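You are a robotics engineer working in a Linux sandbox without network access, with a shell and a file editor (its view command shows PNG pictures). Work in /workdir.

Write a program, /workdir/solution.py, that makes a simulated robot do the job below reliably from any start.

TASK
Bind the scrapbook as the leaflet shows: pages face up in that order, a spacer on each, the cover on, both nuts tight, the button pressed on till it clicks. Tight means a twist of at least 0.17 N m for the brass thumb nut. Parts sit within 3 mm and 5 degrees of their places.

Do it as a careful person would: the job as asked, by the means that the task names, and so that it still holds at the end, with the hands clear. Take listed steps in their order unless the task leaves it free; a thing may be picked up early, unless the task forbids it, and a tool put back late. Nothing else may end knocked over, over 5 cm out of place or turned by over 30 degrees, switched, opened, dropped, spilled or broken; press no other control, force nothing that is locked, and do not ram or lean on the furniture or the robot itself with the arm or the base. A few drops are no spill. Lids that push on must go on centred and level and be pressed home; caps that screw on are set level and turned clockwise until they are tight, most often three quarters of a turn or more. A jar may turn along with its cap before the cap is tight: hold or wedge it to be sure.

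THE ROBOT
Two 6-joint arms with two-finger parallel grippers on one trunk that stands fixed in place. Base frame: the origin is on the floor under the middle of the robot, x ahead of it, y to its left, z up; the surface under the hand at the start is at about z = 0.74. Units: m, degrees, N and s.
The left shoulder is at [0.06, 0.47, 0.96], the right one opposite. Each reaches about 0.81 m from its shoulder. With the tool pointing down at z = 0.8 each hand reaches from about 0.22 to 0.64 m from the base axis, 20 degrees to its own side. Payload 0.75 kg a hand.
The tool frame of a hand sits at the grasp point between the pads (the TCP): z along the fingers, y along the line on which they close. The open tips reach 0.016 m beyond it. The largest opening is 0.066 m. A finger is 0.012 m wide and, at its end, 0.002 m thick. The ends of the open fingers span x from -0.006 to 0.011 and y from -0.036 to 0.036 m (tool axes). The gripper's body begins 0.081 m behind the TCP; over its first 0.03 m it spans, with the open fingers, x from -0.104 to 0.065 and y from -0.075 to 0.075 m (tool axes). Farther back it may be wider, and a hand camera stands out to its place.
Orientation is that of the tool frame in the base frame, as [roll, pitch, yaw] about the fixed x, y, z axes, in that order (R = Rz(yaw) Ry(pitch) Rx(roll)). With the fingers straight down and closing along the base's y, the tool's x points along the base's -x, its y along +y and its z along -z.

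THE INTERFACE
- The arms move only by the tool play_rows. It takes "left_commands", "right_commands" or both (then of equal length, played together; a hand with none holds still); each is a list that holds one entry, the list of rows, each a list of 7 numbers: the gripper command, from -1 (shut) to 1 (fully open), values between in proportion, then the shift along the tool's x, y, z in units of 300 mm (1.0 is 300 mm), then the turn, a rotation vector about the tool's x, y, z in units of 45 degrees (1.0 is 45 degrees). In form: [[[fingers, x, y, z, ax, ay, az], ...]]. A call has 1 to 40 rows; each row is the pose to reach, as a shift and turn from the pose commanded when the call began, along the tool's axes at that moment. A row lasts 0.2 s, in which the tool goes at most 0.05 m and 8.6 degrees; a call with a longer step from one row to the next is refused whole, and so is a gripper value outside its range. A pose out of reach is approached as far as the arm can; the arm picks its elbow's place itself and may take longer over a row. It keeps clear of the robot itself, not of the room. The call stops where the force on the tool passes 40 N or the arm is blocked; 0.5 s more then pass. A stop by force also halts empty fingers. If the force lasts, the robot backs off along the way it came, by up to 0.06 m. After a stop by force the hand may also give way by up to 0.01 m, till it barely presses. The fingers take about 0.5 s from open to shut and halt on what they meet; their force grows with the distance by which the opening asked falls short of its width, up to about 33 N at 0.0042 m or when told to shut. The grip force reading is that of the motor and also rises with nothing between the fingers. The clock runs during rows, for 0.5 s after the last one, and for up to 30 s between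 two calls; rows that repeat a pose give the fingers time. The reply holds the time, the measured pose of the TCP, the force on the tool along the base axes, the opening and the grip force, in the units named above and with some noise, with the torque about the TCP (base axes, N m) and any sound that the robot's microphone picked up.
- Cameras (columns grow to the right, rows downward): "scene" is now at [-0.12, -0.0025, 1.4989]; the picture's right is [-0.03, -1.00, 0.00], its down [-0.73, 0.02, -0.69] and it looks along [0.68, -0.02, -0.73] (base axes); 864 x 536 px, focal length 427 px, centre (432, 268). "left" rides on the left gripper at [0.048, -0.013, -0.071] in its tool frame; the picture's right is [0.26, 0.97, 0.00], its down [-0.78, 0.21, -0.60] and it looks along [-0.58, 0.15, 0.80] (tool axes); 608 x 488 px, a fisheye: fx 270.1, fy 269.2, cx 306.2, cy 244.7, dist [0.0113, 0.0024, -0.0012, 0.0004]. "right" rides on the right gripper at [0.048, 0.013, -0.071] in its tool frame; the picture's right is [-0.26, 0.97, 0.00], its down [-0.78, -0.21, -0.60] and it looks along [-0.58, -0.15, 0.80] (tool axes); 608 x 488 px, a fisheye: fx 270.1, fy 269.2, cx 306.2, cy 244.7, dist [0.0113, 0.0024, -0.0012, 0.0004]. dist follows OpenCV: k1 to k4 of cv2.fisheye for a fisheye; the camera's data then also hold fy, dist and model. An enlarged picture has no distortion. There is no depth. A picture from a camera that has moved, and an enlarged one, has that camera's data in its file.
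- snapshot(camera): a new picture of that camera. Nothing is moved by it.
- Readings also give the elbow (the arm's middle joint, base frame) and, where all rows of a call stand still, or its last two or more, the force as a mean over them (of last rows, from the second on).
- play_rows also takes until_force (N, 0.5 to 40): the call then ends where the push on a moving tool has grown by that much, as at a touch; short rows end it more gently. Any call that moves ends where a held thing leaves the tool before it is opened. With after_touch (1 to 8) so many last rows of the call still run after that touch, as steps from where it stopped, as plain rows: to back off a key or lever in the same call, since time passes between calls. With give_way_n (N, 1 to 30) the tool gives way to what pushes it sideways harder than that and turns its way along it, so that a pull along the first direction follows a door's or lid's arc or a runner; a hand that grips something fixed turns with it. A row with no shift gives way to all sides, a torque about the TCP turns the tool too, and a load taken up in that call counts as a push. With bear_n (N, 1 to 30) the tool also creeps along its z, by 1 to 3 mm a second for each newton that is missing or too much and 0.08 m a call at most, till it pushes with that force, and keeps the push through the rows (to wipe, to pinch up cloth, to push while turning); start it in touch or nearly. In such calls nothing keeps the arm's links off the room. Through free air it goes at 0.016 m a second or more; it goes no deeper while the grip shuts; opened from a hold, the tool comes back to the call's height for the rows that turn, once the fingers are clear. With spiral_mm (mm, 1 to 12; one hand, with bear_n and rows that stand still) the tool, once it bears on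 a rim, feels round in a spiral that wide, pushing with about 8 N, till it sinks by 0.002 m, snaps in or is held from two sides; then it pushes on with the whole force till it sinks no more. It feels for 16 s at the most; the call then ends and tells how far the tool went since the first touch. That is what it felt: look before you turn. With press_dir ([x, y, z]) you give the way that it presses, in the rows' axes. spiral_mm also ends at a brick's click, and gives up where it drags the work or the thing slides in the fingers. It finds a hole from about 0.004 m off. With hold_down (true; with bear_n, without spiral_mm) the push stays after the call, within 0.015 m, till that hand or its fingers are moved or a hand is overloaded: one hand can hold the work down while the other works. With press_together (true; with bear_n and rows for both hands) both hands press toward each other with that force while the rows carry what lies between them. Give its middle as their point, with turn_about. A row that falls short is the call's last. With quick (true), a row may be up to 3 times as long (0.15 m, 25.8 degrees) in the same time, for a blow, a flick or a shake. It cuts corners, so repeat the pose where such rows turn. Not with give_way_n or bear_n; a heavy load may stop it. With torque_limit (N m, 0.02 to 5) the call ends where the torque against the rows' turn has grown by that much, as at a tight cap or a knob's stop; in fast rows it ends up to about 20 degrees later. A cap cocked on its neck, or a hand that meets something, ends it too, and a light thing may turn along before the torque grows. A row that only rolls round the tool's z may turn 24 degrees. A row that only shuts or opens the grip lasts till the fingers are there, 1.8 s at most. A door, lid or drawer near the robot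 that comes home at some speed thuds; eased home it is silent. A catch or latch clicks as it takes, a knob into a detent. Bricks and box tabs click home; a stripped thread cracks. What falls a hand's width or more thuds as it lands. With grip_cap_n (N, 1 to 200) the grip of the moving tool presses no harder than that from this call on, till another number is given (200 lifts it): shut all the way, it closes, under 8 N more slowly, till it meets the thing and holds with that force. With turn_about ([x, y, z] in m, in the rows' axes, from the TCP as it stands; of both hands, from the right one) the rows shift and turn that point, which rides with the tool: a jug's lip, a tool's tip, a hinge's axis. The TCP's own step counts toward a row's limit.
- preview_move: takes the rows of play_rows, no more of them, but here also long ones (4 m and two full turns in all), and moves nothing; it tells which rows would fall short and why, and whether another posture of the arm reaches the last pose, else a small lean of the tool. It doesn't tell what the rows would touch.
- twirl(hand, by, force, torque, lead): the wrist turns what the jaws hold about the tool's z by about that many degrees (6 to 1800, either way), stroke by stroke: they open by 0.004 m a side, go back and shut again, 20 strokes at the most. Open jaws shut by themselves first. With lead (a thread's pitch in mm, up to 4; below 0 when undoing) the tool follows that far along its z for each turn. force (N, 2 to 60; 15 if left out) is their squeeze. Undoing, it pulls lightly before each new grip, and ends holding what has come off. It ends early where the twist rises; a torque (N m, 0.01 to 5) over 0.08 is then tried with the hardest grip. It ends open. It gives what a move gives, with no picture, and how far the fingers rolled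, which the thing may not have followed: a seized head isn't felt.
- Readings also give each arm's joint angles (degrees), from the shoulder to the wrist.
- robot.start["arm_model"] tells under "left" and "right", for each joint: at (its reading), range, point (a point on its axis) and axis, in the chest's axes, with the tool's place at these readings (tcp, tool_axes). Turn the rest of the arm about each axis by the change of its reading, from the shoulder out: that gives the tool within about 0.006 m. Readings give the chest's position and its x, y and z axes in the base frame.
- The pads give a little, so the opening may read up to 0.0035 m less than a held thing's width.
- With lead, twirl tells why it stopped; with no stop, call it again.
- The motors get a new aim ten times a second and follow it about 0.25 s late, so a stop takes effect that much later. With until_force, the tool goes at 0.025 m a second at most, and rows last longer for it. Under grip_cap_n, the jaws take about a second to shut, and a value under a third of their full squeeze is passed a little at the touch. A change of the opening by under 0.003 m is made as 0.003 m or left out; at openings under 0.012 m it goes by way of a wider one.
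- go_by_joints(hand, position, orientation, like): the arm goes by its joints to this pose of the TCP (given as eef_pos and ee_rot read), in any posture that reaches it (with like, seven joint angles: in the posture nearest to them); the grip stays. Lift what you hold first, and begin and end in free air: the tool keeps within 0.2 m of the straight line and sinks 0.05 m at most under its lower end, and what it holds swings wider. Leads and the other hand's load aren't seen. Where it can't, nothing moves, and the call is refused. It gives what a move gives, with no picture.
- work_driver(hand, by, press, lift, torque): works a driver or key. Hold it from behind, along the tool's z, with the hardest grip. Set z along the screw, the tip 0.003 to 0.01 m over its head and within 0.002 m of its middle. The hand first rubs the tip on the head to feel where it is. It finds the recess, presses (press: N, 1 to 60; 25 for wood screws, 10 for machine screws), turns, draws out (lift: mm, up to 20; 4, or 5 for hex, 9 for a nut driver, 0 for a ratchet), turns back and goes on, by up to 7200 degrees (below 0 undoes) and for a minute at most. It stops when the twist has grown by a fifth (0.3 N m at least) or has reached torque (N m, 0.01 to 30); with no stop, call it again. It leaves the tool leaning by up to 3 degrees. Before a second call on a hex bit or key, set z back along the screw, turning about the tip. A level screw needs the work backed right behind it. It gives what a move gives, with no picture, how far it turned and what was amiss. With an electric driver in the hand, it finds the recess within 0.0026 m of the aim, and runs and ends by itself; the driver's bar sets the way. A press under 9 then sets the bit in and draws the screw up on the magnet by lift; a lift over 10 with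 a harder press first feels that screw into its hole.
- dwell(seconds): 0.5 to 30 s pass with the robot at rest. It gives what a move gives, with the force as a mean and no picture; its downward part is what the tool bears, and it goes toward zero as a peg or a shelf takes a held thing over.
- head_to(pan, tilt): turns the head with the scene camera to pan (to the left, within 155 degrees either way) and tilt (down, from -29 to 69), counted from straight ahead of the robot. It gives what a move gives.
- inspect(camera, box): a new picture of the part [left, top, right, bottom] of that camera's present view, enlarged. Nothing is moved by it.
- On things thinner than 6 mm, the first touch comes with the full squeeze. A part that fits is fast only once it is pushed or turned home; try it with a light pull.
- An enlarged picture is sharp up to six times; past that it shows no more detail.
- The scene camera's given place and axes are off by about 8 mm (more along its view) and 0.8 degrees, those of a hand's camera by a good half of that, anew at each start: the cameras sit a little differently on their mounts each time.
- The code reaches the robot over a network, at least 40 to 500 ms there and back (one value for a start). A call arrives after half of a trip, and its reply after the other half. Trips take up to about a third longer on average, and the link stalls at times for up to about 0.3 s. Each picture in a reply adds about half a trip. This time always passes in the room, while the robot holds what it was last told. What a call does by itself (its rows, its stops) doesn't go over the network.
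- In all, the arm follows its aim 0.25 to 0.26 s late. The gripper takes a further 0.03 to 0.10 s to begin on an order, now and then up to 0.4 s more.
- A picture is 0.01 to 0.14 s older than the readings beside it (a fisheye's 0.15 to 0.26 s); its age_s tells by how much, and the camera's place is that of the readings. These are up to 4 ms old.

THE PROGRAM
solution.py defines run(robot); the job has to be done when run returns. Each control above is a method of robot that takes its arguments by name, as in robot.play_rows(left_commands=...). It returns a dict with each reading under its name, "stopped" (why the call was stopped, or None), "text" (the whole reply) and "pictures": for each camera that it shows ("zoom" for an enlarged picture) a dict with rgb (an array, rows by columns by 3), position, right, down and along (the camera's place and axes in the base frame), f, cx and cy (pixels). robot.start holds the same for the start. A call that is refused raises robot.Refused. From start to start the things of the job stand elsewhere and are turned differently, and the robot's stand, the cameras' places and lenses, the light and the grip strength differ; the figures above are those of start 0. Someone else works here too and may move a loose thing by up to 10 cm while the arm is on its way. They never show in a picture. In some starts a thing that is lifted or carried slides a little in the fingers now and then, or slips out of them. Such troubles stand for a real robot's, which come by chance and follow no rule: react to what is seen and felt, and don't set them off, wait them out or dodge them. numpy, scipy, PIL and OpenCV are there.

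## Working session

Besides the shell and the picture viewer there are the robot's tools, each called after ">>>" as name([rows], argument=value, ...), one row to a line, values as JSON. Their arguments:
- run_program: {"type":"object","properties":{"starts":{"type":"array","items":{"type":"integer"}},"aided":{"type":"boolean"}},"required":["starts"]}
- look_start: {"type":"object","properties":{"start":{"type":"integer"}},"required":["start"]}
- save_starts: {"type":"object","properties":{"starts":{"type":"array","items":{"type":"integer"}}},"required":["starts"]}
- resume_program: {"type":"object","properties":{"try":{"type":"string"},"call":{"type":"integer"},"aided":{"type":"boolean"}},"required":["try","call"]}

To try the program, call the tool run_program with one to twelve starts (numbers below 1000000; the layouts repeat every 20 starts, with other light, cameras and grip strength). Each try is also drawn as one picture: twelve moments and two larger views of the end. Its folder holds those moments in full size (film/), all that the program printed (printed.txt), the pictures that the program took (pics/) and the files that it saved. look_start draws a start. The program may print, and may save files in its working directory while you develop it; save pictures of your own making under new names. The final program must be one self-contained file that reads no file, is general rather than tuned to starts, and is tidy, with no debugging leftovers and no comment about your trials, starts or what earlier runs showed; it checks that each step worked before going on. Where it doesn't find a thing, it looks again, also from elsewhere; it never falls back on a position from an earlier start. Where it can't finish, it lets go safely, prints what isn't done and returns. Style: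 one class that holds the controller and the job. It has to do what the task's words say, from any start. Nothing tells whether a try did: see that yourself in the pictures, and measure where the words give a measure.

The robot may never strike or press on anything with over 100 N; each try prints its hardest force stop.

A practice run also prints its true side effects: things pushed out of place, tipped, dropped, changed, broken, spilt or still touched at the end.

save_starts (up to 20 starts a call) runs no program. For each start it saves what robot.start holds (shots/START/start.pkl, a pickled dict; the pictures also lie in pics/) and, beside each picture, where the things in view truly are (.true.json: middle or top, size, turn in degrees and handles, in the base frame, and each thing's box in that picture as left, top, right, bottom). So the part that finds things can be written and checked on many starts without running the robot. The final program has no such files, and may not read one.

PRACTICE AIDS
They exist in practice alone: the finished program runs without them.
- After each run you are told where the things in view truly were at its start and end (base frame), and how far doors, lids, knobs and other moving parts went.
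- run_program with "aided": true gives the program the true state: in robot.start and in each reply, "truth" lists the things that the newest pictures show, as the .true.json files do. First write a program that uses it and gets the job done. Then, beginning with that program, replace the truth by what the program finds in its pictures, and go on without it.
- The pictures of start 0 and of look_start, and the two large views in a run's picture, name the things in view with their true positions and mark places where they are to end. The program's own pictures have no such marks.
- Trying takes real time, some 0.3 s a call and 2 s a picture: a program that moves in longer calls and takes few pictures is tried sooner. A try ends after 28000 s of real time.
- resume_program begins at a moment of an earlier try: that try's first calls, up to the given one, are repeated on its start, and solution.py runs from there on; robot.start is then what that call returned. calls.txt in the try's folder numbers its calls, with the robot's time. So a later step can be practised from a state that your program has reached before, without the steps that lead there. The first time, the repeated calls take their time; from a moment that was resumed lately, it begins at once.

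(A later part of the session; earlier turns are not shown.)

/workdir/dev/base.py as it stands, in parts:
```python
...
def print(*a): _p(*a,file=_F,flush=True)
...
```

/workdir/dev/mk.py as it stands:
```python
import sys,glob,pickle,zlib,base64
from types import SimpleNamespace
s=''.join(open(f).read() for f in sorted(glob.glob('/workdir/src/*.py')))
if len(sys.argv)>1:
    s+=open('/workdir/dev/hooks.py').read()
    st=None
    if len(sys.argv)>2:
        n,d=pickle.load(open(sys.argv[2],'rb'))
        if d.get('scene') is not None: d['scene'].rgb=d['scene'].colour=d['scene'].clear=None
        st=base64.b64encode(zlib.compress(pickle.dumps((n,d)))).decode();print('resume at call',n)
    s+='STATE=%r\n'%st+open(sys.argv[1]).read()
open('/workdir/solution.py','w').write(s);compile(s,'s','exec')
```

```bash
cd /workdir; ls; ls src dev | head -120; wc -l src/*.py solution.py; cat dev/g3.py
```

```text
dev
lay.py
m.py
pics
runs
shots
solution.py
src
start0
dev:
a1.py
a2.py
a3.py
a4.py
a5.py
a6.py
a7.py
b1.py
b2.py
base.py
dl.py
e1.py
e10.py
e11.py
e12.py
e13.py
e14.py
e15.py
e16.py
e17.py
e2.py
e3.py
e4.py
e5.py
e6.py
e7.py
e8.py
e9.py
ed.py
f1.py
f2.py
fake.py
g1.py
g2.py
g3.py
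h1.py
hooks.py
kin.py
layers.py
lib.py
lost.py
mk.py
mont.py
moved.py
nuts.py
nutseq.py
nutz.py
probe.py
seq.py
src_c10a
src_c5
src_c6
src_c7
src_c8
src_c9a
tru.py
v0.py
v1.py
v10.py
v11.py
v12.py
v2.py
v20.py
v21.py
v22.py
v23.py
v24.py
v25.py
v26.py
v27.py
v3.py
v4.py
v5.py
v8.py
v9.py
vis.py

src:
00_geom.py
05_parts.py
10_edges.py
15_find.py
17_leaflet.py
20_calib.py
25_plan.py
30_control.py
40_job.py
45_finish.py
50_run.py
   158 src/00_geom.py
    52 src/05_parts.py
   189 src/10_edges.py
   344 src/15_find.py
    18 src/17_leaflet.py
    63 src/20_calib.py
   150 src/25_plan.py
   269 src/30_control.py
   425 src/40_job.py
   180 src/45_finish.py
     4 src/50_run.py
  1965 solution.py
  3817 total
import hashlib
def nuts_truth(j): return sorted([x for x in j.robot.truth if 'nut' in x['name'] and x['centre'][2]>.8],key=lambda x:x['centre'][0])
class Dropper(Wrap):
    drop=None
    def play_rows(s,**kw):
        if s.drop and 'left_commands' in kw:
            s.drop[0]-=1
            if s.drop[0]<0:
                w=s.drop[1];s.drop=None;rows=kw['left_commands'][0];top=max(1,min(len(rows)-2,30));row=int(RNG.integers(top//3 if top>10 else 0,top))
                while len(rows)<row+8: rows.append(list(rows[-1]))
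                for r in rows[row:row+4]: r[0]=2*min(w+.008,OPEN)/OPEN-1
                log('DROP',s.n+1,'row',row,'of',len(rows))
        return Wrap.__getattr__(s,'play_rows')(**kw)
class Test(Dev):
    def slip_over(j,tips,depth):
        k=j.left.load.kind;done=j.__dict__.setdefault('dropped',[]);key=(k,j.wanted[k])
        if key not in done:
            done.append(key)
            if RNG.random()<ODDS.get(k,ODDS['sheet']): j.robot.drop=[int(RNG.choice([0,0,0,0,1,2] if k in SHEETS else [0,1,1,2,2,3,4,5])),WIDTHS[k]];log('will drop',k)
        ok=Dev.slip_over(j,tips,depth);j.robot.drop=None;return ok
    def probe(j,i,seat,plan):
        arm,pad=j.left,pose((PAD/2,0,0));j.straddle(seat,.75*PAD)
        def tw(turn):
            j.play((arm,[(arm.aim@turn,1)]),hold=1);return -np.dot(j.reply['left_moment'],arm.read[:3,2])
        fr=np.mean([tw(pose(turn=(0,0,3*DEG))) for _ in range(3)]);j.set_grip(arm,0);out=''
        for _ in range(plan):
            t=tw(pad@pose(turn=(0,0,4*DEG))@inverse(pad));N=nuts_truth(j);out+=' %.0f/%s'%((t-fr)*1e3,'%.0f'%N[i]['yaw'] if len(N)==2 else '?')
        log('PROBE',i,out,'sag %.1f'%(j.sag(seat)*1e3));j.let_go(arm,LOOSE)
    def press_button(j):
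        Dev.press_button(j)
        seats=[j.book@pose((SPINE,y,j.stack+NUT[1])) for y in(-HOLE_OFFSET,HOLE_OFFSET)]
        for i in RNG.permutation(2): j.probe(i,seats[i],8)
    def mark(j,name):
        Dev.mark(j,name)
        if name==WHEN:
            b=j.measure_book();log('REMEASURE',name,None if b is None else twist_of(inverse(j.book@pose((SPINE,0,0)))@b@pose((SPINE,0,0)))*(1e3,1e3,1e3,57,57,57))
    def survey(j):
        if j.robot.t>2300: raise Unfinished('time')
        return Dev.survey(j)
    def clear_up(j): pass
def run(robot):
    global RNG,ODDS,WHEN
    h=int(hashlib.md5(robot.start['pictures']['scene']['rgb'].tobytes()).hexdigest(),16);RNG=np.random.default_rng(h%10**9)
    board=[x for x in robot.start['truth'] if 'board' in x['name']][0]['centre']
    ODDS=dict(sheet=.22,spacer=.12,nut=.45,button=.3)
    WHEN=RNG.choice(['s12','s15','s34','s37','s48','s56','s59','nuts'])
    j=Test(Dropper(robot));j.bind();j.mark('end');log(j.faults)
```

```bash
cd /workdir; python3 dev/mk.py dev/g3.py; python3 -c "import ast;ast.parse(open('solution.py').read());print('ok')"
```

```text
ok
```

>>> run_program(starts=[120,121,122,123,124,125,126,127,128,129,130,131], aided=true)

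```text
start 120: the program ran to its end; ended at 1602 s after 947 calls; force stops 0; side effects: none; picture: runs/039_start120/film.png
truly, at the start (base frame, m): green leaf page middle [0.51, 0.38, 0.763], turned -90.0 degrees; spacer strip middle [0.325, -0.013, 0.755], turned -91.0 degrees; red heart page middle [0.51, 0.21, 0.763], turned -90.0 degrees; spacer strip middle [0.36, -0.175, 0.755], turned -93.0 degrees; blue domino page middle [0.36, 0.38, 0.763], turned -90.0 degrees; spacer strip middle [0.272, -0.202, 0.75], turned 2.0 degrees; yellow house page middle [0.51, -0.15, 0.763], turned -90.0 degrees; spacer strip middle [0.36, -0.285, 0.755], turned -87.0 degrees; pink tile page middle [0.36, 0.21, 0.763], turned -90.0 degrees; spacer strip middle [0.34, -0.387, 0.755], turned 101.0 degrees; black front cover middle [0.51, -0.32, 0.763], turned -90.0 degrees; brass thumb nut middle [0.4, -0.036, 0.757], turned 88.0 degrees; brass thumb nut middle [0.393, 0.102, 0.757], turned 35.0 degrees; orange cover button middle [0.372, -0.079, 0.756], turned -96.0 degrees; glue book project board middle [0.435, 0.03, 0.749], turned -90.0 degrees; back cover with posts middle [0.495, 0.03, 0.788], turned -90.0 degrees
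truly, at the end (base frame, m): green leaf page middle [0.504, 0.156, 0.76], turned -90.0 degrees; red heart page middle [0.502, 0.157, 0.771], turned -91.0 degrees; blue domino page middle [0.503, 0.157, 0.782], turned -90.0 degrees; spacer strip middle [0.504, 0.217, 0.784], turned -90.0 degrees; yellow house page middle [0.504, 0.156, 0.793], turned -90.0 degrees; spacer strip middle [0.504, 0.216, 0.806], turned 90.0 degrees; pink tile page middle [0.504, 0.157, 0.804], turned -90.0 degrees; black front cover middle [0.504, 0.156, 0.815], turned -90.0 degrees; brass thumb nut middle [0.534, 0.217, 0.819], turned 46.0 degrees; brass thumb nut middle [0.474, 0.217, 0.819], turned -20.0 degrees; orange cover button middle [0.478, 0.146, 0.818], turned -81.0 degrees
The scrapbook is bound.

start 121: the program ran to its end; ended at 2023 s after 986 calls; force stops 2, the hardest at 48 N; side effects: none; picture: runs/039_start121/film.png
truly, at the start (base frame, m): green leaf page middle [0.56, 0.33, 0.763], turned -90.0 degrees; spacer strip middle [0.344, -0.074, 0.755], turned 72.0 degrees; red heart page middle [0.56, 0.16, 0.763], turned -90.0 degrees; spacer strip middle [0.41, -0.225, 0.755], turned -93.0 degrees; blue domino page middle [0.41, 0.33, 0.763], turned -90.0 degrees; spacer strip middle [0.41, -0.28, 0.755], turned -90.0 degrees; yellow house page middle [0.56, -0.2, 0.763], turned -90.0 degrees; spacer strip middle [0.41, -0.335, 0.755], turned -87.0 degrees; pink tile page middle [0.41, 0.16, 0.763], turned -90.0 degrees; spacer strip middle [0.385, -0.448, 0.755], turned 30.0 degrees; black front cover middle [0.56, -0.37, 0.763], turned -90.0 degrees; brass thumb nut middle [0.394, 0.013, 0.757], turned -23.0 degrees; brass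 thumb nut middle [0.452, 0.003, 0.757], turned 107.0 degrees; orange cover button middle [0.454, -0.121, 0.756], turned 175.0 degrees; glue book project board middle [0.485, -0.02, 0.749], turned -90.0 degrees; back cover with posts middle [0.545, -0.02, 0.788], turned -90.0 degrees
truly, at the end (base frame, m): green leaf page middle [0.509, 0.147, 0.76], turned -91.0 degrees; spacer strip middle [0.511, 0.207, 0.762], turned 89.0 degrees; red heart page middle [0.51, 0.148, 0.771], turned -91.0 degrees; blue domino page middle [0.509, 0.148, 0.782], turned -91.0 degrees; spacer strip middle [0.512, 0.207, 0.795], turned 89.0 degrees; yellow house page middle [0.51, 0.148, 0.793], turned -91.0 degrees; spacer strip middle [0.512, 0.207, 0.806], turned 89.0 degrees; pink tile page middle [0.511, 0.147, 0.804], turned -91.0 degrees; black front cover middle [0.511, 0.147, 0.815], turned -91.0 degrees; brass thumb nut middle [0.541, 0.207, 0.819], turned -146.0 degrees; brass thumb nut middle [0.481, 0.208, 0.819], turned 68.0 degrees; orange cover button middle [0.485, 0.138, 0.818], turned -168.0 degrees; glue book project board middle [0.45, 0.148, 0.749], turned -90.0 degrees
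The scrapbook is bound.

start 122: the program ran to its end; ended at 1753 s after 976 calls; force stops 1, the hardest at 40 N; side effects: none; picture: runs/039_start122/film.png
truly, at the start (base frame, m): green leaf page middle [0.56, 0.33, 0.763], turned -90.0 degrees; spacer strip middle [0.383, -0.077, 0.755], turned 168.0 degrees; red heart page middle [0.56, 0.16, 0.763], turned -90.0 degrees; spacer strip middle [0.41, -0.225, 0.755], turned -93.0 degrees; blue domino page middle [0.41, 0.33, 0.763], turned -90.0 degrees; spacer strip middle [0.373, -0.269, 0.755], turned 97.0 degrees; yellow house page middle [0.56, -0.2, 0.763], turned -90.0 degrees; spacer strip middle [0.41, -0.335, 0.755], turned -87.0 degrees; pink tile page middle [0.41, 0.16, 0.763], turned -90.0 degrees; spacer strip middle [0.437, -0.417, 0.755], turned 36.0 degrees; black front cover middle [0.56, -0.37, 0.763], turned -90.0 degrees; brass thumb nut middle [0.447, -0.06, 0.757], turned 177.0 degrees; brass thumb nut middle [0.427, 0.033, 0.757], turned -175.0 degrees; orange cover button middle [0.463, -0.017, 0.756], turned -80.0 degrees; glue book project board middle [0.485, -0.02, 0.749], turned -90.0 degrees; back cover with posts middle [0.545, -0.02, 0.788], turned -90.0 degrees
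truly, at the end (base frame, m): green leaf page middle [0.504, 0.148, 0.76], turned -90.0 degrees; spacer strip middle [0.505, 0.208, 0.762], turned -90.0 degrees; red heart page middle [0.505, 0.148, 0.771], turned -91.0 degrees; blue domino page middle [0.505, 0.148, 0.782], turned -90.0 degrees; yellow house page middle [0.504, 0.149, 0.793], turned -90.0 degrees; spacer strip middle [0.504, 0.208, 0.795], turned 90.0 degrees; pink tile page middle [0.504, 0.148, 0.804], turned -90.0 degrees; spacer strip middle [0.505, 0.208, 0.806], turned -90.0 degrees; black front cover middle [0.503, 0.149, 0.815], turned -91.0 degrees; brass thumb nut middle [0.535, 0.209, 0.819], turned 134.0 degrees; brass thumb nut middle [0.475, 0.208, 0.819], turned 143.0 degrees; orange cover button middle [0.477, 0.139, 0.818], turned -171.0 degrees
The scrapbook is bound.

start 123: the program ran to its end; ended at 1756 s after 997 calls; force stops 0; side effects: none; picture: runs/039_start123/film.png
truly, at the start (base frame, m): green leaf page middle [0.56, 0.38, 0.763], turned -90.0 degrees; spacer strip middle [0.41, -0.12, 0.755], turned -88.0 degrees; red heart page middle [0.56, 0.21, 0.763], turned -90.0 degrees; spacer strip middle [0.41, -0.175, 0.755], turned -93.0 degrees; blue domino page middle [0.41, 0.38, 0.763], turned -90.0 degrees; spacer strip middle [0.41, -0.23, 0.755], turned -90.0 degrees; yellow house page middle [0.56, -0.15, 0.763], turned -90.0 degrees; spacer strip middle [0.433, -0.398, 0.755], turned 15.0 degrees; pink tile page middle [0.41, 0.21, 0.763], turned -90.0 degrees; spacer strip middle [0.352, -0.375, 0.755], turned -28.0 degrees; black front cover middle [0.56, -0.32, 0.763], turned -90.0 degrees; brass thumb nut middle [0.455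, -0.022, 0.757], turned -143.0 degrees; brass thumb nut middle [0.395, -0.07, 0.757], turned -102.0 degrees; orange cover button middle [0.391, 0.102, 0.756], turned 16.0 degrees; glue book project board middle [0.485, 0.03, 0.749], turned -90.0 degrees; back cover with posts middle [0.545, 0.03, 0.788], turned -90.0 degrees
truly, at the end (base frame, m): green leaf page middle [0.51, 0.159, 0.76], turned -90.0 degrees; red heart page middle [0.51, 0.159, 0.771], turned -90.0 degrees; spacer strip middle [0.51, 0.219, 0.784], turned -90.0 degrees; blue domino page middle [0.509, 0.159, 0.782], turned -90.0 degrees; spacer strip middle [0.51, 0.219, 0.795], turned 90.0 degrees; yellow house page middle [0.51, 0.159, 0.793], turned -90.0 degrees; spacer strip middle [0.509, 0.219, 0.806], turned -90.0 degrees; pink tile page middle [0.51, 0.159, 0.804], turned -90.0 degrees; spacer strip middle [0.509, 0.219, 0.762], turned 90.0 degrees; black front cover middle [0.51, 0.159, 0.815], turned -90.0 degrees; brass thumb nut middle [0.48, 0.219, 0.819], turned -169.0 degrees; brass thumb nut middle [0.54, 0.219, 0.819], turned -113.0 degrees; orange cover button middle [0.484, 0.149, 0.818], turned 38.0 degrees
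The scrapbook is bound.

start 124: the program ran to its end; ended at 1455 s after 696 calls; force stops 5, the hardest at 58 N; side effects: none; picture: runs/039_start124/film.png
truly, at the start (base frame, m): green leaf page middle [0.56, 0.33, 0.763], turned -90.0 degrees; spacer strip middle [0.378, -0.136, 0.755], turned -122.0 degrees; red heart page middle [0.56, 0.16, 0.763], turned -90.0 degrees; spacer strip middle [0.364, 0.05, 0.755], turned -81.0 degrees; blue domino page middle [0.41, 0.33, 0.763], turned -90.0 degrees; spacer strip middle [0.441, -0.277, 0.755], turned -113.0 degrees; yellow house page middle [0.56, -0.2, 0.763], turned -90.0 degrees; spacer strip middle [0.41, -0.335, 0.755], turned -87.0 degrees; pink tile page middle [0.41, 0.16, 0.763], turned -90.0 degrees; spacer strip middle [0.428, -0.438, 0.755], turned -42.0 degrees; black front cover middle [0.56, -0.37, 0.763], turned -90.0 degrees; brass thumb nut middle [0.453, 0.06, 0.757], turned 176.0 degrees; brass thumb nut middle [0.43, -0.073, 0.757], turned 0.0 degrees; orange cover button middle [0.456, -0.019, 0.756], turned 9.0 degrees; glue book project board middle [0.485, -0.02, 0.749], turned -90.0 degrees; back cover with posts middle [0.545, -0.02, 0.788], turned -90.0 degrees
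truly, at the end (base frame, m): green leaf page middle [0.51, 0.152, 0.76], turned -90.0 degrees; red heart page middle [0.509, 0.153, 0.771], turned -91.0 degrees; spacer strip middle [0.51, 0.212, 0.762], turned -90.0 degrees; blue domino page middle [0.509, 0.153, 0.782], turned -91.0 degrees; yellow house page middle [0.509, 0.153, 0.792], turned -91.0 degrees; spacer strip middle [0.511, 0.211, 0.805], turned 90.0 degrees; pink tile page middle [0.51, 0.151, 0.803], turned -90.0 degrees; black front cover middle [0.335, -0.002, 0.756], turned -90.0 degrees; brass thumb nut middle [0.46, 0.403, 0.757], turned -64.0 degrees; brass thumb nut middle [0.333, 0.424, 0.757], turned 61.0 degrees; orange cover button middle [0.329, 0.233, 0.756], turned 9.0 degrees
Not done: the cover could not be picked up; not fitted: 1 cover, 2 nut, 1 button.

start 125: the program ran to its end; ended at 1592 s after 918 calls; force stops 0; side effects: none; picture: runs/039_start125/film.png
truly, at the start (base frame, m): green leaf page middle [0.51, 0.38, 0.763], turned -90.0 degrees; spacer strip middle [0.275, 0.108, 0.749], turned 0.0 degrees; red heart page middle [0.51, 0.21, 0.763], turned -90.0 degrees; spacer strip middle [0.26, -0.068, 0.744], turned -2.0 degrees; blue domino page middle [0.36, 0.38, 0.763], turned -90.0 degrees; spacer strip middle [0.355, -0.081, 0.755], turned 30.0 degrees; yellow house page middle [0.51, -0.15, 0.763], turned -90.0 degrees; spacer strip middle [0.34, -0.39, 0.755], turned 107.0 degrees; pink tile page middle [0.36, 0.21, 0.763], turned -90.0 degrees; spacer strip middle [0.34, -0.28, 0.755], turned -94.0 degrees; black front cover middle [0.51, -0.32, 0.763], turned -90.0 degrees; brass thumb nut middle [0.389, 0.024, 0.757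], turned 95.0 degrees; brass thumb nut middle [0.347, 0.058, 0.757], turned 11.0 degrees; orange cover button middle [0.397, 0.088, 0.756], turned -83.0 degrees; glue book project board middle [0.435, 0.03, 0.749], turned -90.0 degrees; back cover with posts middle [0.495, 0.03, 0.788], turned -90.0 degrees
truly, at the end (base frame, m): green leaf page middle [0.511, 0.173, 0.76], turned -89.0 degrees; spacer strip middle [0.508, 0.234, 0.773], turned 92.0 degrees; red heart page middle [0.509, 0.174, 0.771], turned -89.0 degrees; blue domino page middle [0.51, 0.174, 0.782], turned -89.0 degrees; yellow house page middle [0.511, 0.173, 0.793], turned -88.0 degrees; spacer strip middle [0.508, 0.234, 0.784], turned 91.0 degrees; pink tile page middle [0.51, 0.173, 0.804], turned -88.0 degrees; spacer strip middle [0.508, 0.234, 0.806], turned 92.0 degrees; black front cover middle [0.511, 0.174, 0.815], turned -88.0 degrees; brass thumb nut middle [0.479, 0.233, 0.819], turned 70.0 degrees; brass thumb nut middle [0.539, 0.234, 0.819], turned 153.0 degrees; orange cover button middle [0.485, 0.163, 0.818], turned -80.0 degrees
The scrapbook is bound.

start 126: the program ran to its end; ended at 1155 s after 678 calls; force stops 0; side effects: none; picture: runs/039_start126/film.png
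truly, at the start (base frame, m): green leaf page middle [0.51, 0.38, 0.763], turned -90.0 degrees; spacer strip middle [0.29, -0.134, 0.755], turned 170.0 degrees; red heart page middle [0.51, 0.21, 0.763], turned -90.0 degrees; spacer strip middle [0.389, -0.081, 0.755], turned -93.0 degrees; blue domino page middle [0.36, 0.38, 0.763], turned -90.0 degrees; spacer strip middle [0.36, -0.23, 0.755], turned -90.0 degrees; yellow house page middle [0.51, -0.15, 0.763], turned -90.0 degrees; spacer strip middle [0.36, -0.285, 0.755], turned -87.0 degrees; pink tile page middle [0.36, 0.21, 0.763], turned -90.0 degrees; spacer strip middle [0.36, -0.34, 0.755], turned -92.0 degrees; black front cover middle [0.51, -0.32, 0.763], turned -90.0 degrees; brass thumb nut middle [0.362, 0.069, 0.757], turned 94.0 degrees; brass thumb nut middle [0.355, 0.013, 0.757], turned 8.0 degrees; orange cover button middle [0.35, -0.03, 0.756], turned -90.0 degrees; glue book project board middle [0.435, 0.03, 0.749], turned -90.0 degrees; back cover with posts middle [0.495, 0.03, 0.788], turned -90.0 degrees
truly, at the end (base frame, m): green leaf page middle [0.496, 0.16, 0.76], turned -91.0 degrees; spacer strip middle [0.497, 0.22, 0.762], turned -91.0 degrees; red heart page middle [0.496, 0.16, 0.771], turned -90.0 degrees; spacer strip middle [0.497, 0.22, 0.773], turned -90.0 degrees; blue domino page middle [0.497, 0.159, 0.782], turned -91.0 degrees; spacer strip middle [0.497, 0.22, 0.783], turned 90.0 degrees; yellow house page middle [0.496, 0.16, 0.792], turned -90.0 degrees; spacer strip middle [0.496, 0.22, 0.794], turned 90.0 degrees; pink tile page middle [0.496, 0.16, 0.803], turned -90.0 degrees; spacer strip middle [0.498, 0.28, 0.755], turned 89.0 degrees;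 black front cover middle [0.51, -0.201, 0.763], turned -90.0 degrees; brass thumb nut middle [0.365, 0.186, 0.757], turned 94.0 degrees; brass thumb nut middle [0.358, 0.13, 0.757], turned 9.0 degrees; orange cover button middle [0.354, 0.086, 0.756], turned -89.0 degrees; glue book project board middle [0.437, 0.16, 0.749], turned -90.0 degrees
Not done: the spacer could not be picked up; not fitted: 1 cover, 1 spacer, 2 nut, 1 button.

start 127: the program ran to its end; ended at 1458 s after 898 calls; force stops 0; side effects: none; picture: runs/039_start127/film.png
truly, at the start (base frame, m): green leaf page middle [0.56, 0.33, 0.763], turned -90.0 degrees; spacer strip middle [0.464, -0.144, 0.755], turned -171.0 degrees; red heart page middle [0.56, 0.16, 0.763], turned -90.0 degrees; spacer strip middle [0.348, -0.205, 0.755], turned -179.0 degrees; blue domino page middle [0.41, 0.33, 0.763], turned -90.0 degrees; spacer strip middle [0.41, -0.28, 0.755], turned -90.0 degrees; yellow house page middle [0.56, -0.2, 0.763], turned -90.0 degrees; spacer strip middle [0.41, -0.335, 0.755], turned -87.0 degrees; pink tile page middle [0.41, 0.16, 0.763], turned -90.0 degrees; spacer strip middle [0.393, -0.447, 0.755], turned 42.0 degrees; black front cover middle [0.56, -0.37, 0.763], turned -90.0 degrees; brass thumb nut middle [0.444, 0.054, 0.757], turned -117.0 degrees; brass thumb nut middle [0.448, -0.041, 0.757], turned -90.0 degrees; orange cover button middle [0.401, 0.04, 0.757], turned 146.0 degrees; glue book project board middle [0.485, -0.02, 0.749], turned -90.0 degrees; back cover with posts middle [0.545, -0.02, 0.788], turned -90.0 degrees
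truly, at the end (base frame, m): green leaf page middle [0.508, 0.149, 0.76], turned -92.0 degrees; red heart page middle [0.508, 0.149, 0.771], turned -92.0 degrees; spacer strip middle [0.51, 0.209, 0.784], turned -91.0 degrees; blue domino page middle [0.508, 0.149, 0.782], turned -91.0 degrees; spacer strip middle [0.51, 0.208, 0.795], turned 89.0 degrees; yellow house page middle [0.509, 0.149, 0.793], turned -90.0 degrees; pink tile page middle [0.51, 0.148, 0.804], turned -91.0 degrees; black front cover middle [0.509, 0.149, 0.815], turned -91.0 degrees; brass thumb nut middle [0.48, 0.209, 0.819], turned -156.0 degrees; brass thumb nut middle [0.54, 0.208, 0.819], turned -128.0 degrees; orange cover button middle [0.483, 0.139, 0.818], turned 146.0 degrees
The scrapbook is bound.

start 128: the program ran to its end; ended at 885 s after 311 calls; force stops 0; side effects: none; picture: runs/039_start128/film.png
truly, at the start (base frame, m): green leaf page middle [0.51, 0.38, 0.763], turned -90.0 degrees; spacer strip middle [0.36, -0.12, 0.755], turned -88.0 degrees; red heart page middle [0.51, 0.21, 0.763], turned -90.0 degrees; spacer strip middle [0.36, -0.175, 0.755], turned -93.0 degrees; blue domino page middle [0.36, 0.38, 0.763], turned -90.0 degrees; spacer strip middle [0.36, -0.23, 0.755], turned -90.0 degrees; yellow house page middle [0.51, -0.15, 0.763], turned -90.0 degrees; spacer strip middle [0.379, -0.395, 0.755], turned 98.0 degrees; pink tile page middle [0.36, 0.21, 0.763], turned -90.0 degrees; spacer strip middle [0.39, -0.293, 0.755], turned 125.0 degrees; black front cover middle [0.51, -0.32, 0.763], turned -90.0 degrees; brass thumb nut middle [0.402, 0.014, 0.757], turned 45.0 degrees; brass thumb nut middle [0.417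, -0.032, 0.757], turned -167.0 degrees; orange cover button middle [0.34, -0.006, 0.756], turned -147.0 degrees; glue book project board middle [0.435, 0.03, 0.749], turned -90.0 degrees; back cover with posts middle [0.495, 0.03, 0.788], turned -90.0 degrees
truly, at the end (base frame, m): green leaf page middle [0.494, 0.148, 0.76], turned -90.0 degrees; spacer strip middle [0.495, 0.208, 0.773], turned -90.0 degrees; red heart page middle [0.494, 0.149, 0.771], turned -91.0 degrees; spacer strip middle [0.361, -0.06, 0.755], turned -93.0 degrees; blue domino page middle [0.481, 0.229, 0.811], turned -86.0 degrees; spacer strip middle [0.362, -0.114, 0.755], turned -90.0 degrees; yellow house page middle [0.509, -0.036, 0.763], turned -90.0 degrees; spacer strip middle [0.495, 0.208, 0.762], turned -90.0 degrees; pink tile page middle [0.361, 0.322, 0.763], turned -90.0 degrees; spacer strip middle [0.391, -0.177, 0.755], turned 126.0 degrees; black front cover middle [0.508, -0.203, 0.763], turned -90.0 degrees; brass thumb nut middle [0.403, 0.127, 0.757], turned 45.0 degrees; brass thumb nut middle [0.417, 0.082, 0.757], turned -167.0 degrees; orange cover button middle [0.341, 0.107, 0.756], turned -147.0 degrees; glue book project board middle [0.435, 0.149, 0.749], turned -90.0 degrees
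Not done: the blue page is not to be seen; not fitted: 1 blue page, 1 yellow page, 1 pink page, 1 cover, 3 spacer, 2 nut, 1 button.

start 129: the program ran to its end; ended at 1381 s after 643 calls; force stops 0; side effects: none; picture: runs/039_start129/film.png
truly, at the start (base frame, m): green leaf page middle [0.56, 0.28, 0.763], turned -90.0 degrees; spacer strip middle [0.368, -0.218, 0.755], turned 91.0 degrees; red heart page middle [0.56, 0.11, 0.763], turned -90.0 degrees; spacer strip middle [0.41, -0.275, 0.755], turned -93.0 degrees; blue domino page middle [0.41, 0.28, 0.763], turned -90.0 degrees; spacer strip middle [0.352, -0.332, 0.755], turned -88.0 degrees; yellow house page middle [0.56, -0.25, 0.763], turned -90.0 degrees; spacer strip middle [0.377, -0.422, 0.755], turned 4.0 degrees; pink tile page middle [0.41, 0.11, 0.763], turned -90.0 degrees; spacer strip middle [0.448, -0.452, 0.755], turned -48.0 degrees; black front cover middle [0.56, -0.42, 0.763], turned -90.0 degrees; brass thumb nut middle [0.434, -0.131, 0.757], turned -128.0 degrees; brass thumb nut middle [0.464, 0.01, 0.757], turned -4.0 degrees; orange cover button middle [0.446, -0.06, 0.756], turned 163.0 degrees; glue book project board middle [0.485, -0.07, 0.749], turned -90.0 degrees; back cover with posts middle [0.545, -0.07, 0.788], turned -90.0 degrees
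truly, at the end (base frame, m): green leaf page middle [0.499, 0.141, 0.76], turned -92.0 degrees; spacer strip middle [0.501, 0.2, 0.762], turned 88.0 degrees; red heart page middle [0.499, 0.14, 0.771], turned -92.0 degrees; spacer strip middle [0.501, 0.2, 0.773], turned -92.0 degrees; blue domino page middle [0.499, 0.141, 0.782], turned -92.0 degrees; spacer strip middle [0.501, 0.201, 0.784], turned 89.0 degrees; yellow house page middle [0.499, 0.14, 0.793], turned -92.0 degrees; spacer strip middle [0.425, 0.132, 0.755], turned 175.0 degrees; pink tile page middle [0.373, 0.318, 0.763], turned -92.0 degrees; spacer strip middle [0.399, -0.238, 0.755], turned -48.0 degrees; black front cover middle [0.507, -0.208, 0.763], turned -91.0 degrees; brass thumb nut middle [0.375, 0.412, 0.757], turned -130.0 degrees; brass thumb nut middle [0.321, 0.223, 0.757], turned -8.0 degrees; orange cover button middle [0.326, 0.413, 0.756], turned 130.0 degrees
Not done: the spacer could not be picked up; not fitted: 1 pink page, 1 cover, 2 spacer, 2 nut, 1 button.

start 130: the program ran to its end; ended at 1525 s after 894 calls; force stops 0; side effects: none; picture: runs/039_start130/film.png
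truly, at the start (base frame, m): green leaf page middle [0.56, 0.33, 0.763], turned -90.0 degrees; spacer strip middle [0.347, -0.168, 0.755], turned 93.0 degrees; red heart page middle [0.56, 0.16, 0.763], turned -90.0 degrees; spacer strip middle [0.41, -0.225, 0.755], turned -93.0 degrees; blue domino page middle [0.41, 0.33, 0.763], turned -90.0 degrees; spacer strip middle [0.41, -0.28, 0.755], turned -90.0 degrees; yellow house page middle [0.56, -0.2, 0.763], turned -90.0 degrees; spacer strip middle [0.353, -0.345, 0.755], turned -82.0 degrees; pink tile page middle [0.41, 0.16, 0.763], turned -90.0 degrees; spacer strip middle [0.368, -0.398, 0.755], turned -78.0 degrees; black front cover middle [0.56, -0.37, 0.763], turned -90.0 degrees; brass thumb nut middle [0.466, -0.069, 0.757], turned 92.0 degrees; brass thumb nut middle [0.466, -0.112, 0.757], turned 146.0 degrees; orange cover button middle [0.428, 0.031, 0.756], turned 85.0 degrees; glue book project board middle [0.485, -0.02, 0.749], turned -90.0 degrees; back cover with posts middle [0.545, -0.02, 0.788], turned -90.0 degrees
truly, at the end (base frame, m): green leaf page middle [0.512, 0.168, 0.76], turned -91.0 degrees; spacer strip middle [0.513, 0.227, 0.762], turned 90.0 degrees; red heart page middle [0.51, 0.168, 0.771], turned -91.0 degrees; spacer strip middle [0.512, 0.227, 0.773], turned -90.0 degrees; blue domino page middle [0.511, 0.167, 0.782], turned -90.0 degrees; spacer strip middle [0.513, 0.228, 0.784], turned 90.0 degrees; yellow house page middle [0.511, 0.167, 0.793], turned -91.0 degrees; spacer strip middle [0.512, 0.227, 0.795], turned 89.0 degrees; pink tile page middle [0.511, 0.168, 0.804], turned -91.0 degrees; spacer strip middle [0.513, 0.227, 0.806], turned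 90.0 degrees; black front cover middle [0.511, 0.167, 0.815], turned -90.0 degrees; brass thumb nut middle [0.482, 0.228, 0.819], turned 23.0 degrees; brass thumb nut middle [0.542, 0.228, 0.819], turned 168.0 degrees; orange cover button middle [0.485, 0.158, 0.818], turned 101.0 degrees; glue book project board middle [0.452, 0.167, 0.749], turned -89.0 degrees
The scrapbook is bound.

start 131: the program ran to its end; ended at 382 s after 173 calls; force stops 0; side effects: none; picture: runs/039_start131/film.png
truly, at the start (base frame, m): green leaf page middle [0.51, 0.38, 0.763], turned -90.0 degrees; spacer strip middle [0.389, -0.12, 0.755], turned -92.0 degrees; red heart page middle [0.51, 0.21, 0.763], turned -90.0 degrees; spacer strip middle [0.36, -0.175, 0.755], turned -93.0 degrees; blue domino page middle [0.36, 0.38, 0.763], turned -90.0 degrees; spacer strip middle [0.36, -0.23, 0.755], turned -90.0 degrees; yellow house page middle [0.51, -0.15, 0.763], turned -90.0 degrees; spacer strip middle [0.36, -0.285, 0.755], turned -87.0 degrees; pink tile page middle [0.36, 0.21, 0.763], turned -90.0 degrees; spacer strip middle [0.309, -0.39, 0.755], turned 71.0 degrees; black front cover middle [0.51, -0.32, 0.763], turned -90.0 degrees; brass thumb nut middle [0.404, 0.062, 0.757], turned 177.0 degrees; brass thumb nut middle [0.375, 0.109, 0.757], turned -150.0 degrees; orange cover button middle [0.388, -0.008, 0.756], turned 117.0 degrees; glue book project board middle [0.435, 0.03, 0.749], turned -90.0 degrees; back cover with posts middle [0.495, 0.03, 0.788], turned -90.0 degrees
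truly, at the end (base frame, m): green leaf page middle [0.495, 0.16, 0.76], turned -90.0 degrees; spacer strip middle [0.39, -0.002, 0.755], turned -91.0 degrees; red heart page middle [0.51, 0.327, 0.763], turned -90.0 degrees; spacer strip middle [0.362, -0.058, 0.755], turned -92.0 degrees; blue domino page middle [0.361, 0.497, 0.763], turned -90.0 degrees; spacer strip middle [0.362, -0.113, 0.755], turned -89.0 degrees; yellow house page middle [0.509, -0.032, 0.763], turned -90.0 degrees; spacer strip middle [0.362, -0.167, 0.755], turned -86.0 degrees; pink tile page middle [0.361, 0.327, 0.763], turned -90.0 degrees; spacer strip middle [0.501, 0.244, 0.758], turned 90.0 degrees; black front cover middle [0.508, -0.201, 0.763], turned -90.0 degrees; brass thumb nut middle [0.405, 0.18, 0.757], turned 177.0 degrees; brass thumb nut middle [0.376, 0.227, 0.757], turned -149.0 degrees; orange cover button middle [0.389, 0.108, 0.756], turned 117.0 degrees
Not done: the spacer could not be picked up; not fitted: 1 red page, 1 blue page, 1 yellow page, 1 pink page, 1 cover, 5 spacer, 2 nut, 1 button.
```

```bash
cd /workdir; python3 dev/lost.py 039 2>&1 | head -150
```

```text
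039_start120 223 spacer inj [ 0 60 11] yaw 0 tilt 0 | ['checkpoint s12', '238 LOST red [', '246 survey t 4', 'checkpoint s15']
039_start120 238 red    NAT [ 21 173  12] yaw -4 tilt 0 | ['246 survey t 4', 'checkpoint s15', 'checkpoint s23', 'checkpoint s26']
039_start120 502 pink   NAT [-140  179   12] yaw 3 tilt 0 | ['510 survey t 8', 'checkpoint s48', '549 hop spacer', 'checkpoint s56']
039_start120 624 cover  NAT [  59 -353   11] yaw 2 tilt 10 | ['628 survey t 1', '628 hop cover ', 'checkpoint s59', '694 LOST nut [']
039_start120 694 nut    inj [-31  60  74] yaw 125 tilt 0 | ['742 LOST nut [', '750 survey t 1', 'checkpoint nut', 'checkpoint but']
039_start120 742 nut    inj [-30  60  68] yaw 82 tilt 0 | ['750 survey t 1', 'checkpoint nut', 'checkpoint but', 'checkpoint end']
039_start121 281 blue   inj [ 4  1 53] yaw 0 tilt 26 | ['288 survey t 5', 'checkpoint s26', 'checkpoint s34', '357 hop yellow']
039_start121 623 nut    NAT [-114   42    6] yaw 4 tilt 180 | ['630 survey t 1', '715 hop nut le', '734 LOST nut [', '737 survey t 1']
039_start121 734 nut    NAT [-114   43   12] yaw 2 tilt 90 | ['737 survey t 1', '737 hop nut le', '765 survey t 1', 'checkpoint nut']
039_start122 273 blue   inj [-93 232  16] yaw 1 tilt 7 | ['280 survey t 5', 'checkpoint s26', '330 hop spacer', 'checkpoint s34']
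039_start122 426 yellow inj [ 0  0 42] yaw 0 tilt 0 | ['checkpoint s37', '428 hop spacer', 'checkpoint s45', 'checkpoint s48']
039_start122 531 spacer NAT [-176 -152    4] yaw -91 tilt 0 | ['534 survey t 9', 'checkpoint s56', '565 hop cover ', '578 LOST cover']
039_start122 578 cover  NAT [  19 -366   12] yaw 2 tilt 0 | ['581 survey t 1', '581 hop cover ', 'checkpoint s59', '646 LOST nut [']
039_start122 646 nut    NAT [-124   44    6] yaw 258 tilt 0 | ['653 survey t 1', 'checkpoint nut', '861 LOST butto', '868 survey t 1']
039_start122 861 button inj [-31  -7  71] yaw -34 tilt 22 | ['868 survey t 1', '868 hop button', 'checkpoint but', 'checkpoint end']
039_start123 641 nut    inj [-26 120   6] yaw -49 tilt 0 | ['649 survey t 1', '667 survey t 1', '682 LOST nut [', '690 survey t 1']
039_start123 682 nut    NAT [-92 121   6] yaw -46 tilt 0 | ['690 survey t 1', 'checkpoint nut', 'checkpoint but', 'checkpoint end']
039_start124 206 red    inj [ 11 168  12] yaw -1 tilt 0 | ['214 survey t 4', 'checkpoint s15', 'checkpoint s23', 'checkpoint s26']
039_start124 580 cover  inj [-175 -154    5] yaw 1 tilt 0 | ['588 survey t 1', '602 survey t 1', '602 hop button', '622 hop nut le']
039_start125 213 spacer inj [-2 59 11] yaw 180 tilt 180 | ['checkpoint s12', 'checkpoint s15', '267 LOST space', 'checkpoint s23']
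039_start125 267 spacer inj [-3 60 22] yaw 180 tilt 0 | ['checkpoint s23', 'checkpoint s26', 'checkpoint s34', '332 hop yellow']
039_start125 615 nut    inj [-105  -19    6] yaw 185 tilt 0 | ['623 survey t 1', '697 hop nut le', '721 survey t 1', 'checkpoint nut']
039_start125 858 button inj [-25 -11  68] yaw 9 tilt 0 | ['checkpoint but', 'checkpoint end']
039_start126 147 spacer inj [ 0 60 11] yaw 0 tilt 0 | ['checkpoint s12', 'checkpoint s15', 'checkpoint s23', 'checkpoint s26']
039_start126 485 spacer inj [-1 60 43] yaw 180 tilt 0 | ['493 survey t 8', '518 survey t 8', '532 survey t 9', '546 survey t 9']
039_start127 130 green  inj [ 4 29 55] yaw 0 tilt 42 | ['138 survey t 2', 'checkpoint s04', 'checkpoint s12', 'checkpoint s15']
039_start127 475 pink   NAT [-133  166   12] yaw 0 tilt 0 | ['483 survey t 7', 'checkpoint s48', '526 hop spacer', 'checkpoint s56']
039_start128 237 blue   inj [-14  80  60] yaw 4 tilt 45 | ['245 survey t 4', '259 survey t 5', '262 survey t 5', '265 survey t 5']
039_start129 131 green  inj [ 16 228  17] yaw 0 tilt 7 | ['139 survey t 3', 'checkpoint s04', 'checkpoint s12', '216 survey t 5']
039_start129 306 blue   NAT [-67 226  15] yaw 1 tilt 9 | ['314 survey t 7', 'checkpoint s26', '355 hop spacer', 'checkpoint s34']
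039_start129 421 yellow NAT [  -9 -186   12] yaw -2 tilt 0 | ['425 survey t 9', '425 hop yellow', '460 LOST yello', '468 survey t 1']
039_start129 460 yellow NAT [-147 -139    5] yaw -30 tilt 0 | ['468 survey t 1', 'checkpoint s37', '512 hop spacer', '545 LOST space']
039_start129 545 spacer inj [ 1 61 33] yaw 181 tilt 0 | ['553 survey t 1', '553 hop button', '573 hop nut le', '595 hop nut le']
039_start130 641 nut    inj [-30  60  74] yaw 153 tilt 0 | ['checkpoint nut', '831 LOST butto', 'checkpoint but', 'checkpoint end']
039_start130 831 button inj [-27 -10  68] yaw 191 tilt 0 | ['checkpoint but', 'checkpoint end']
039_start131 142 spacer inj [ 6 84  7] yaw 180 tilt 162 | ['149 survey t 2', '151 survey t 2', '153 survey t 2', '155 survey t 2']
```

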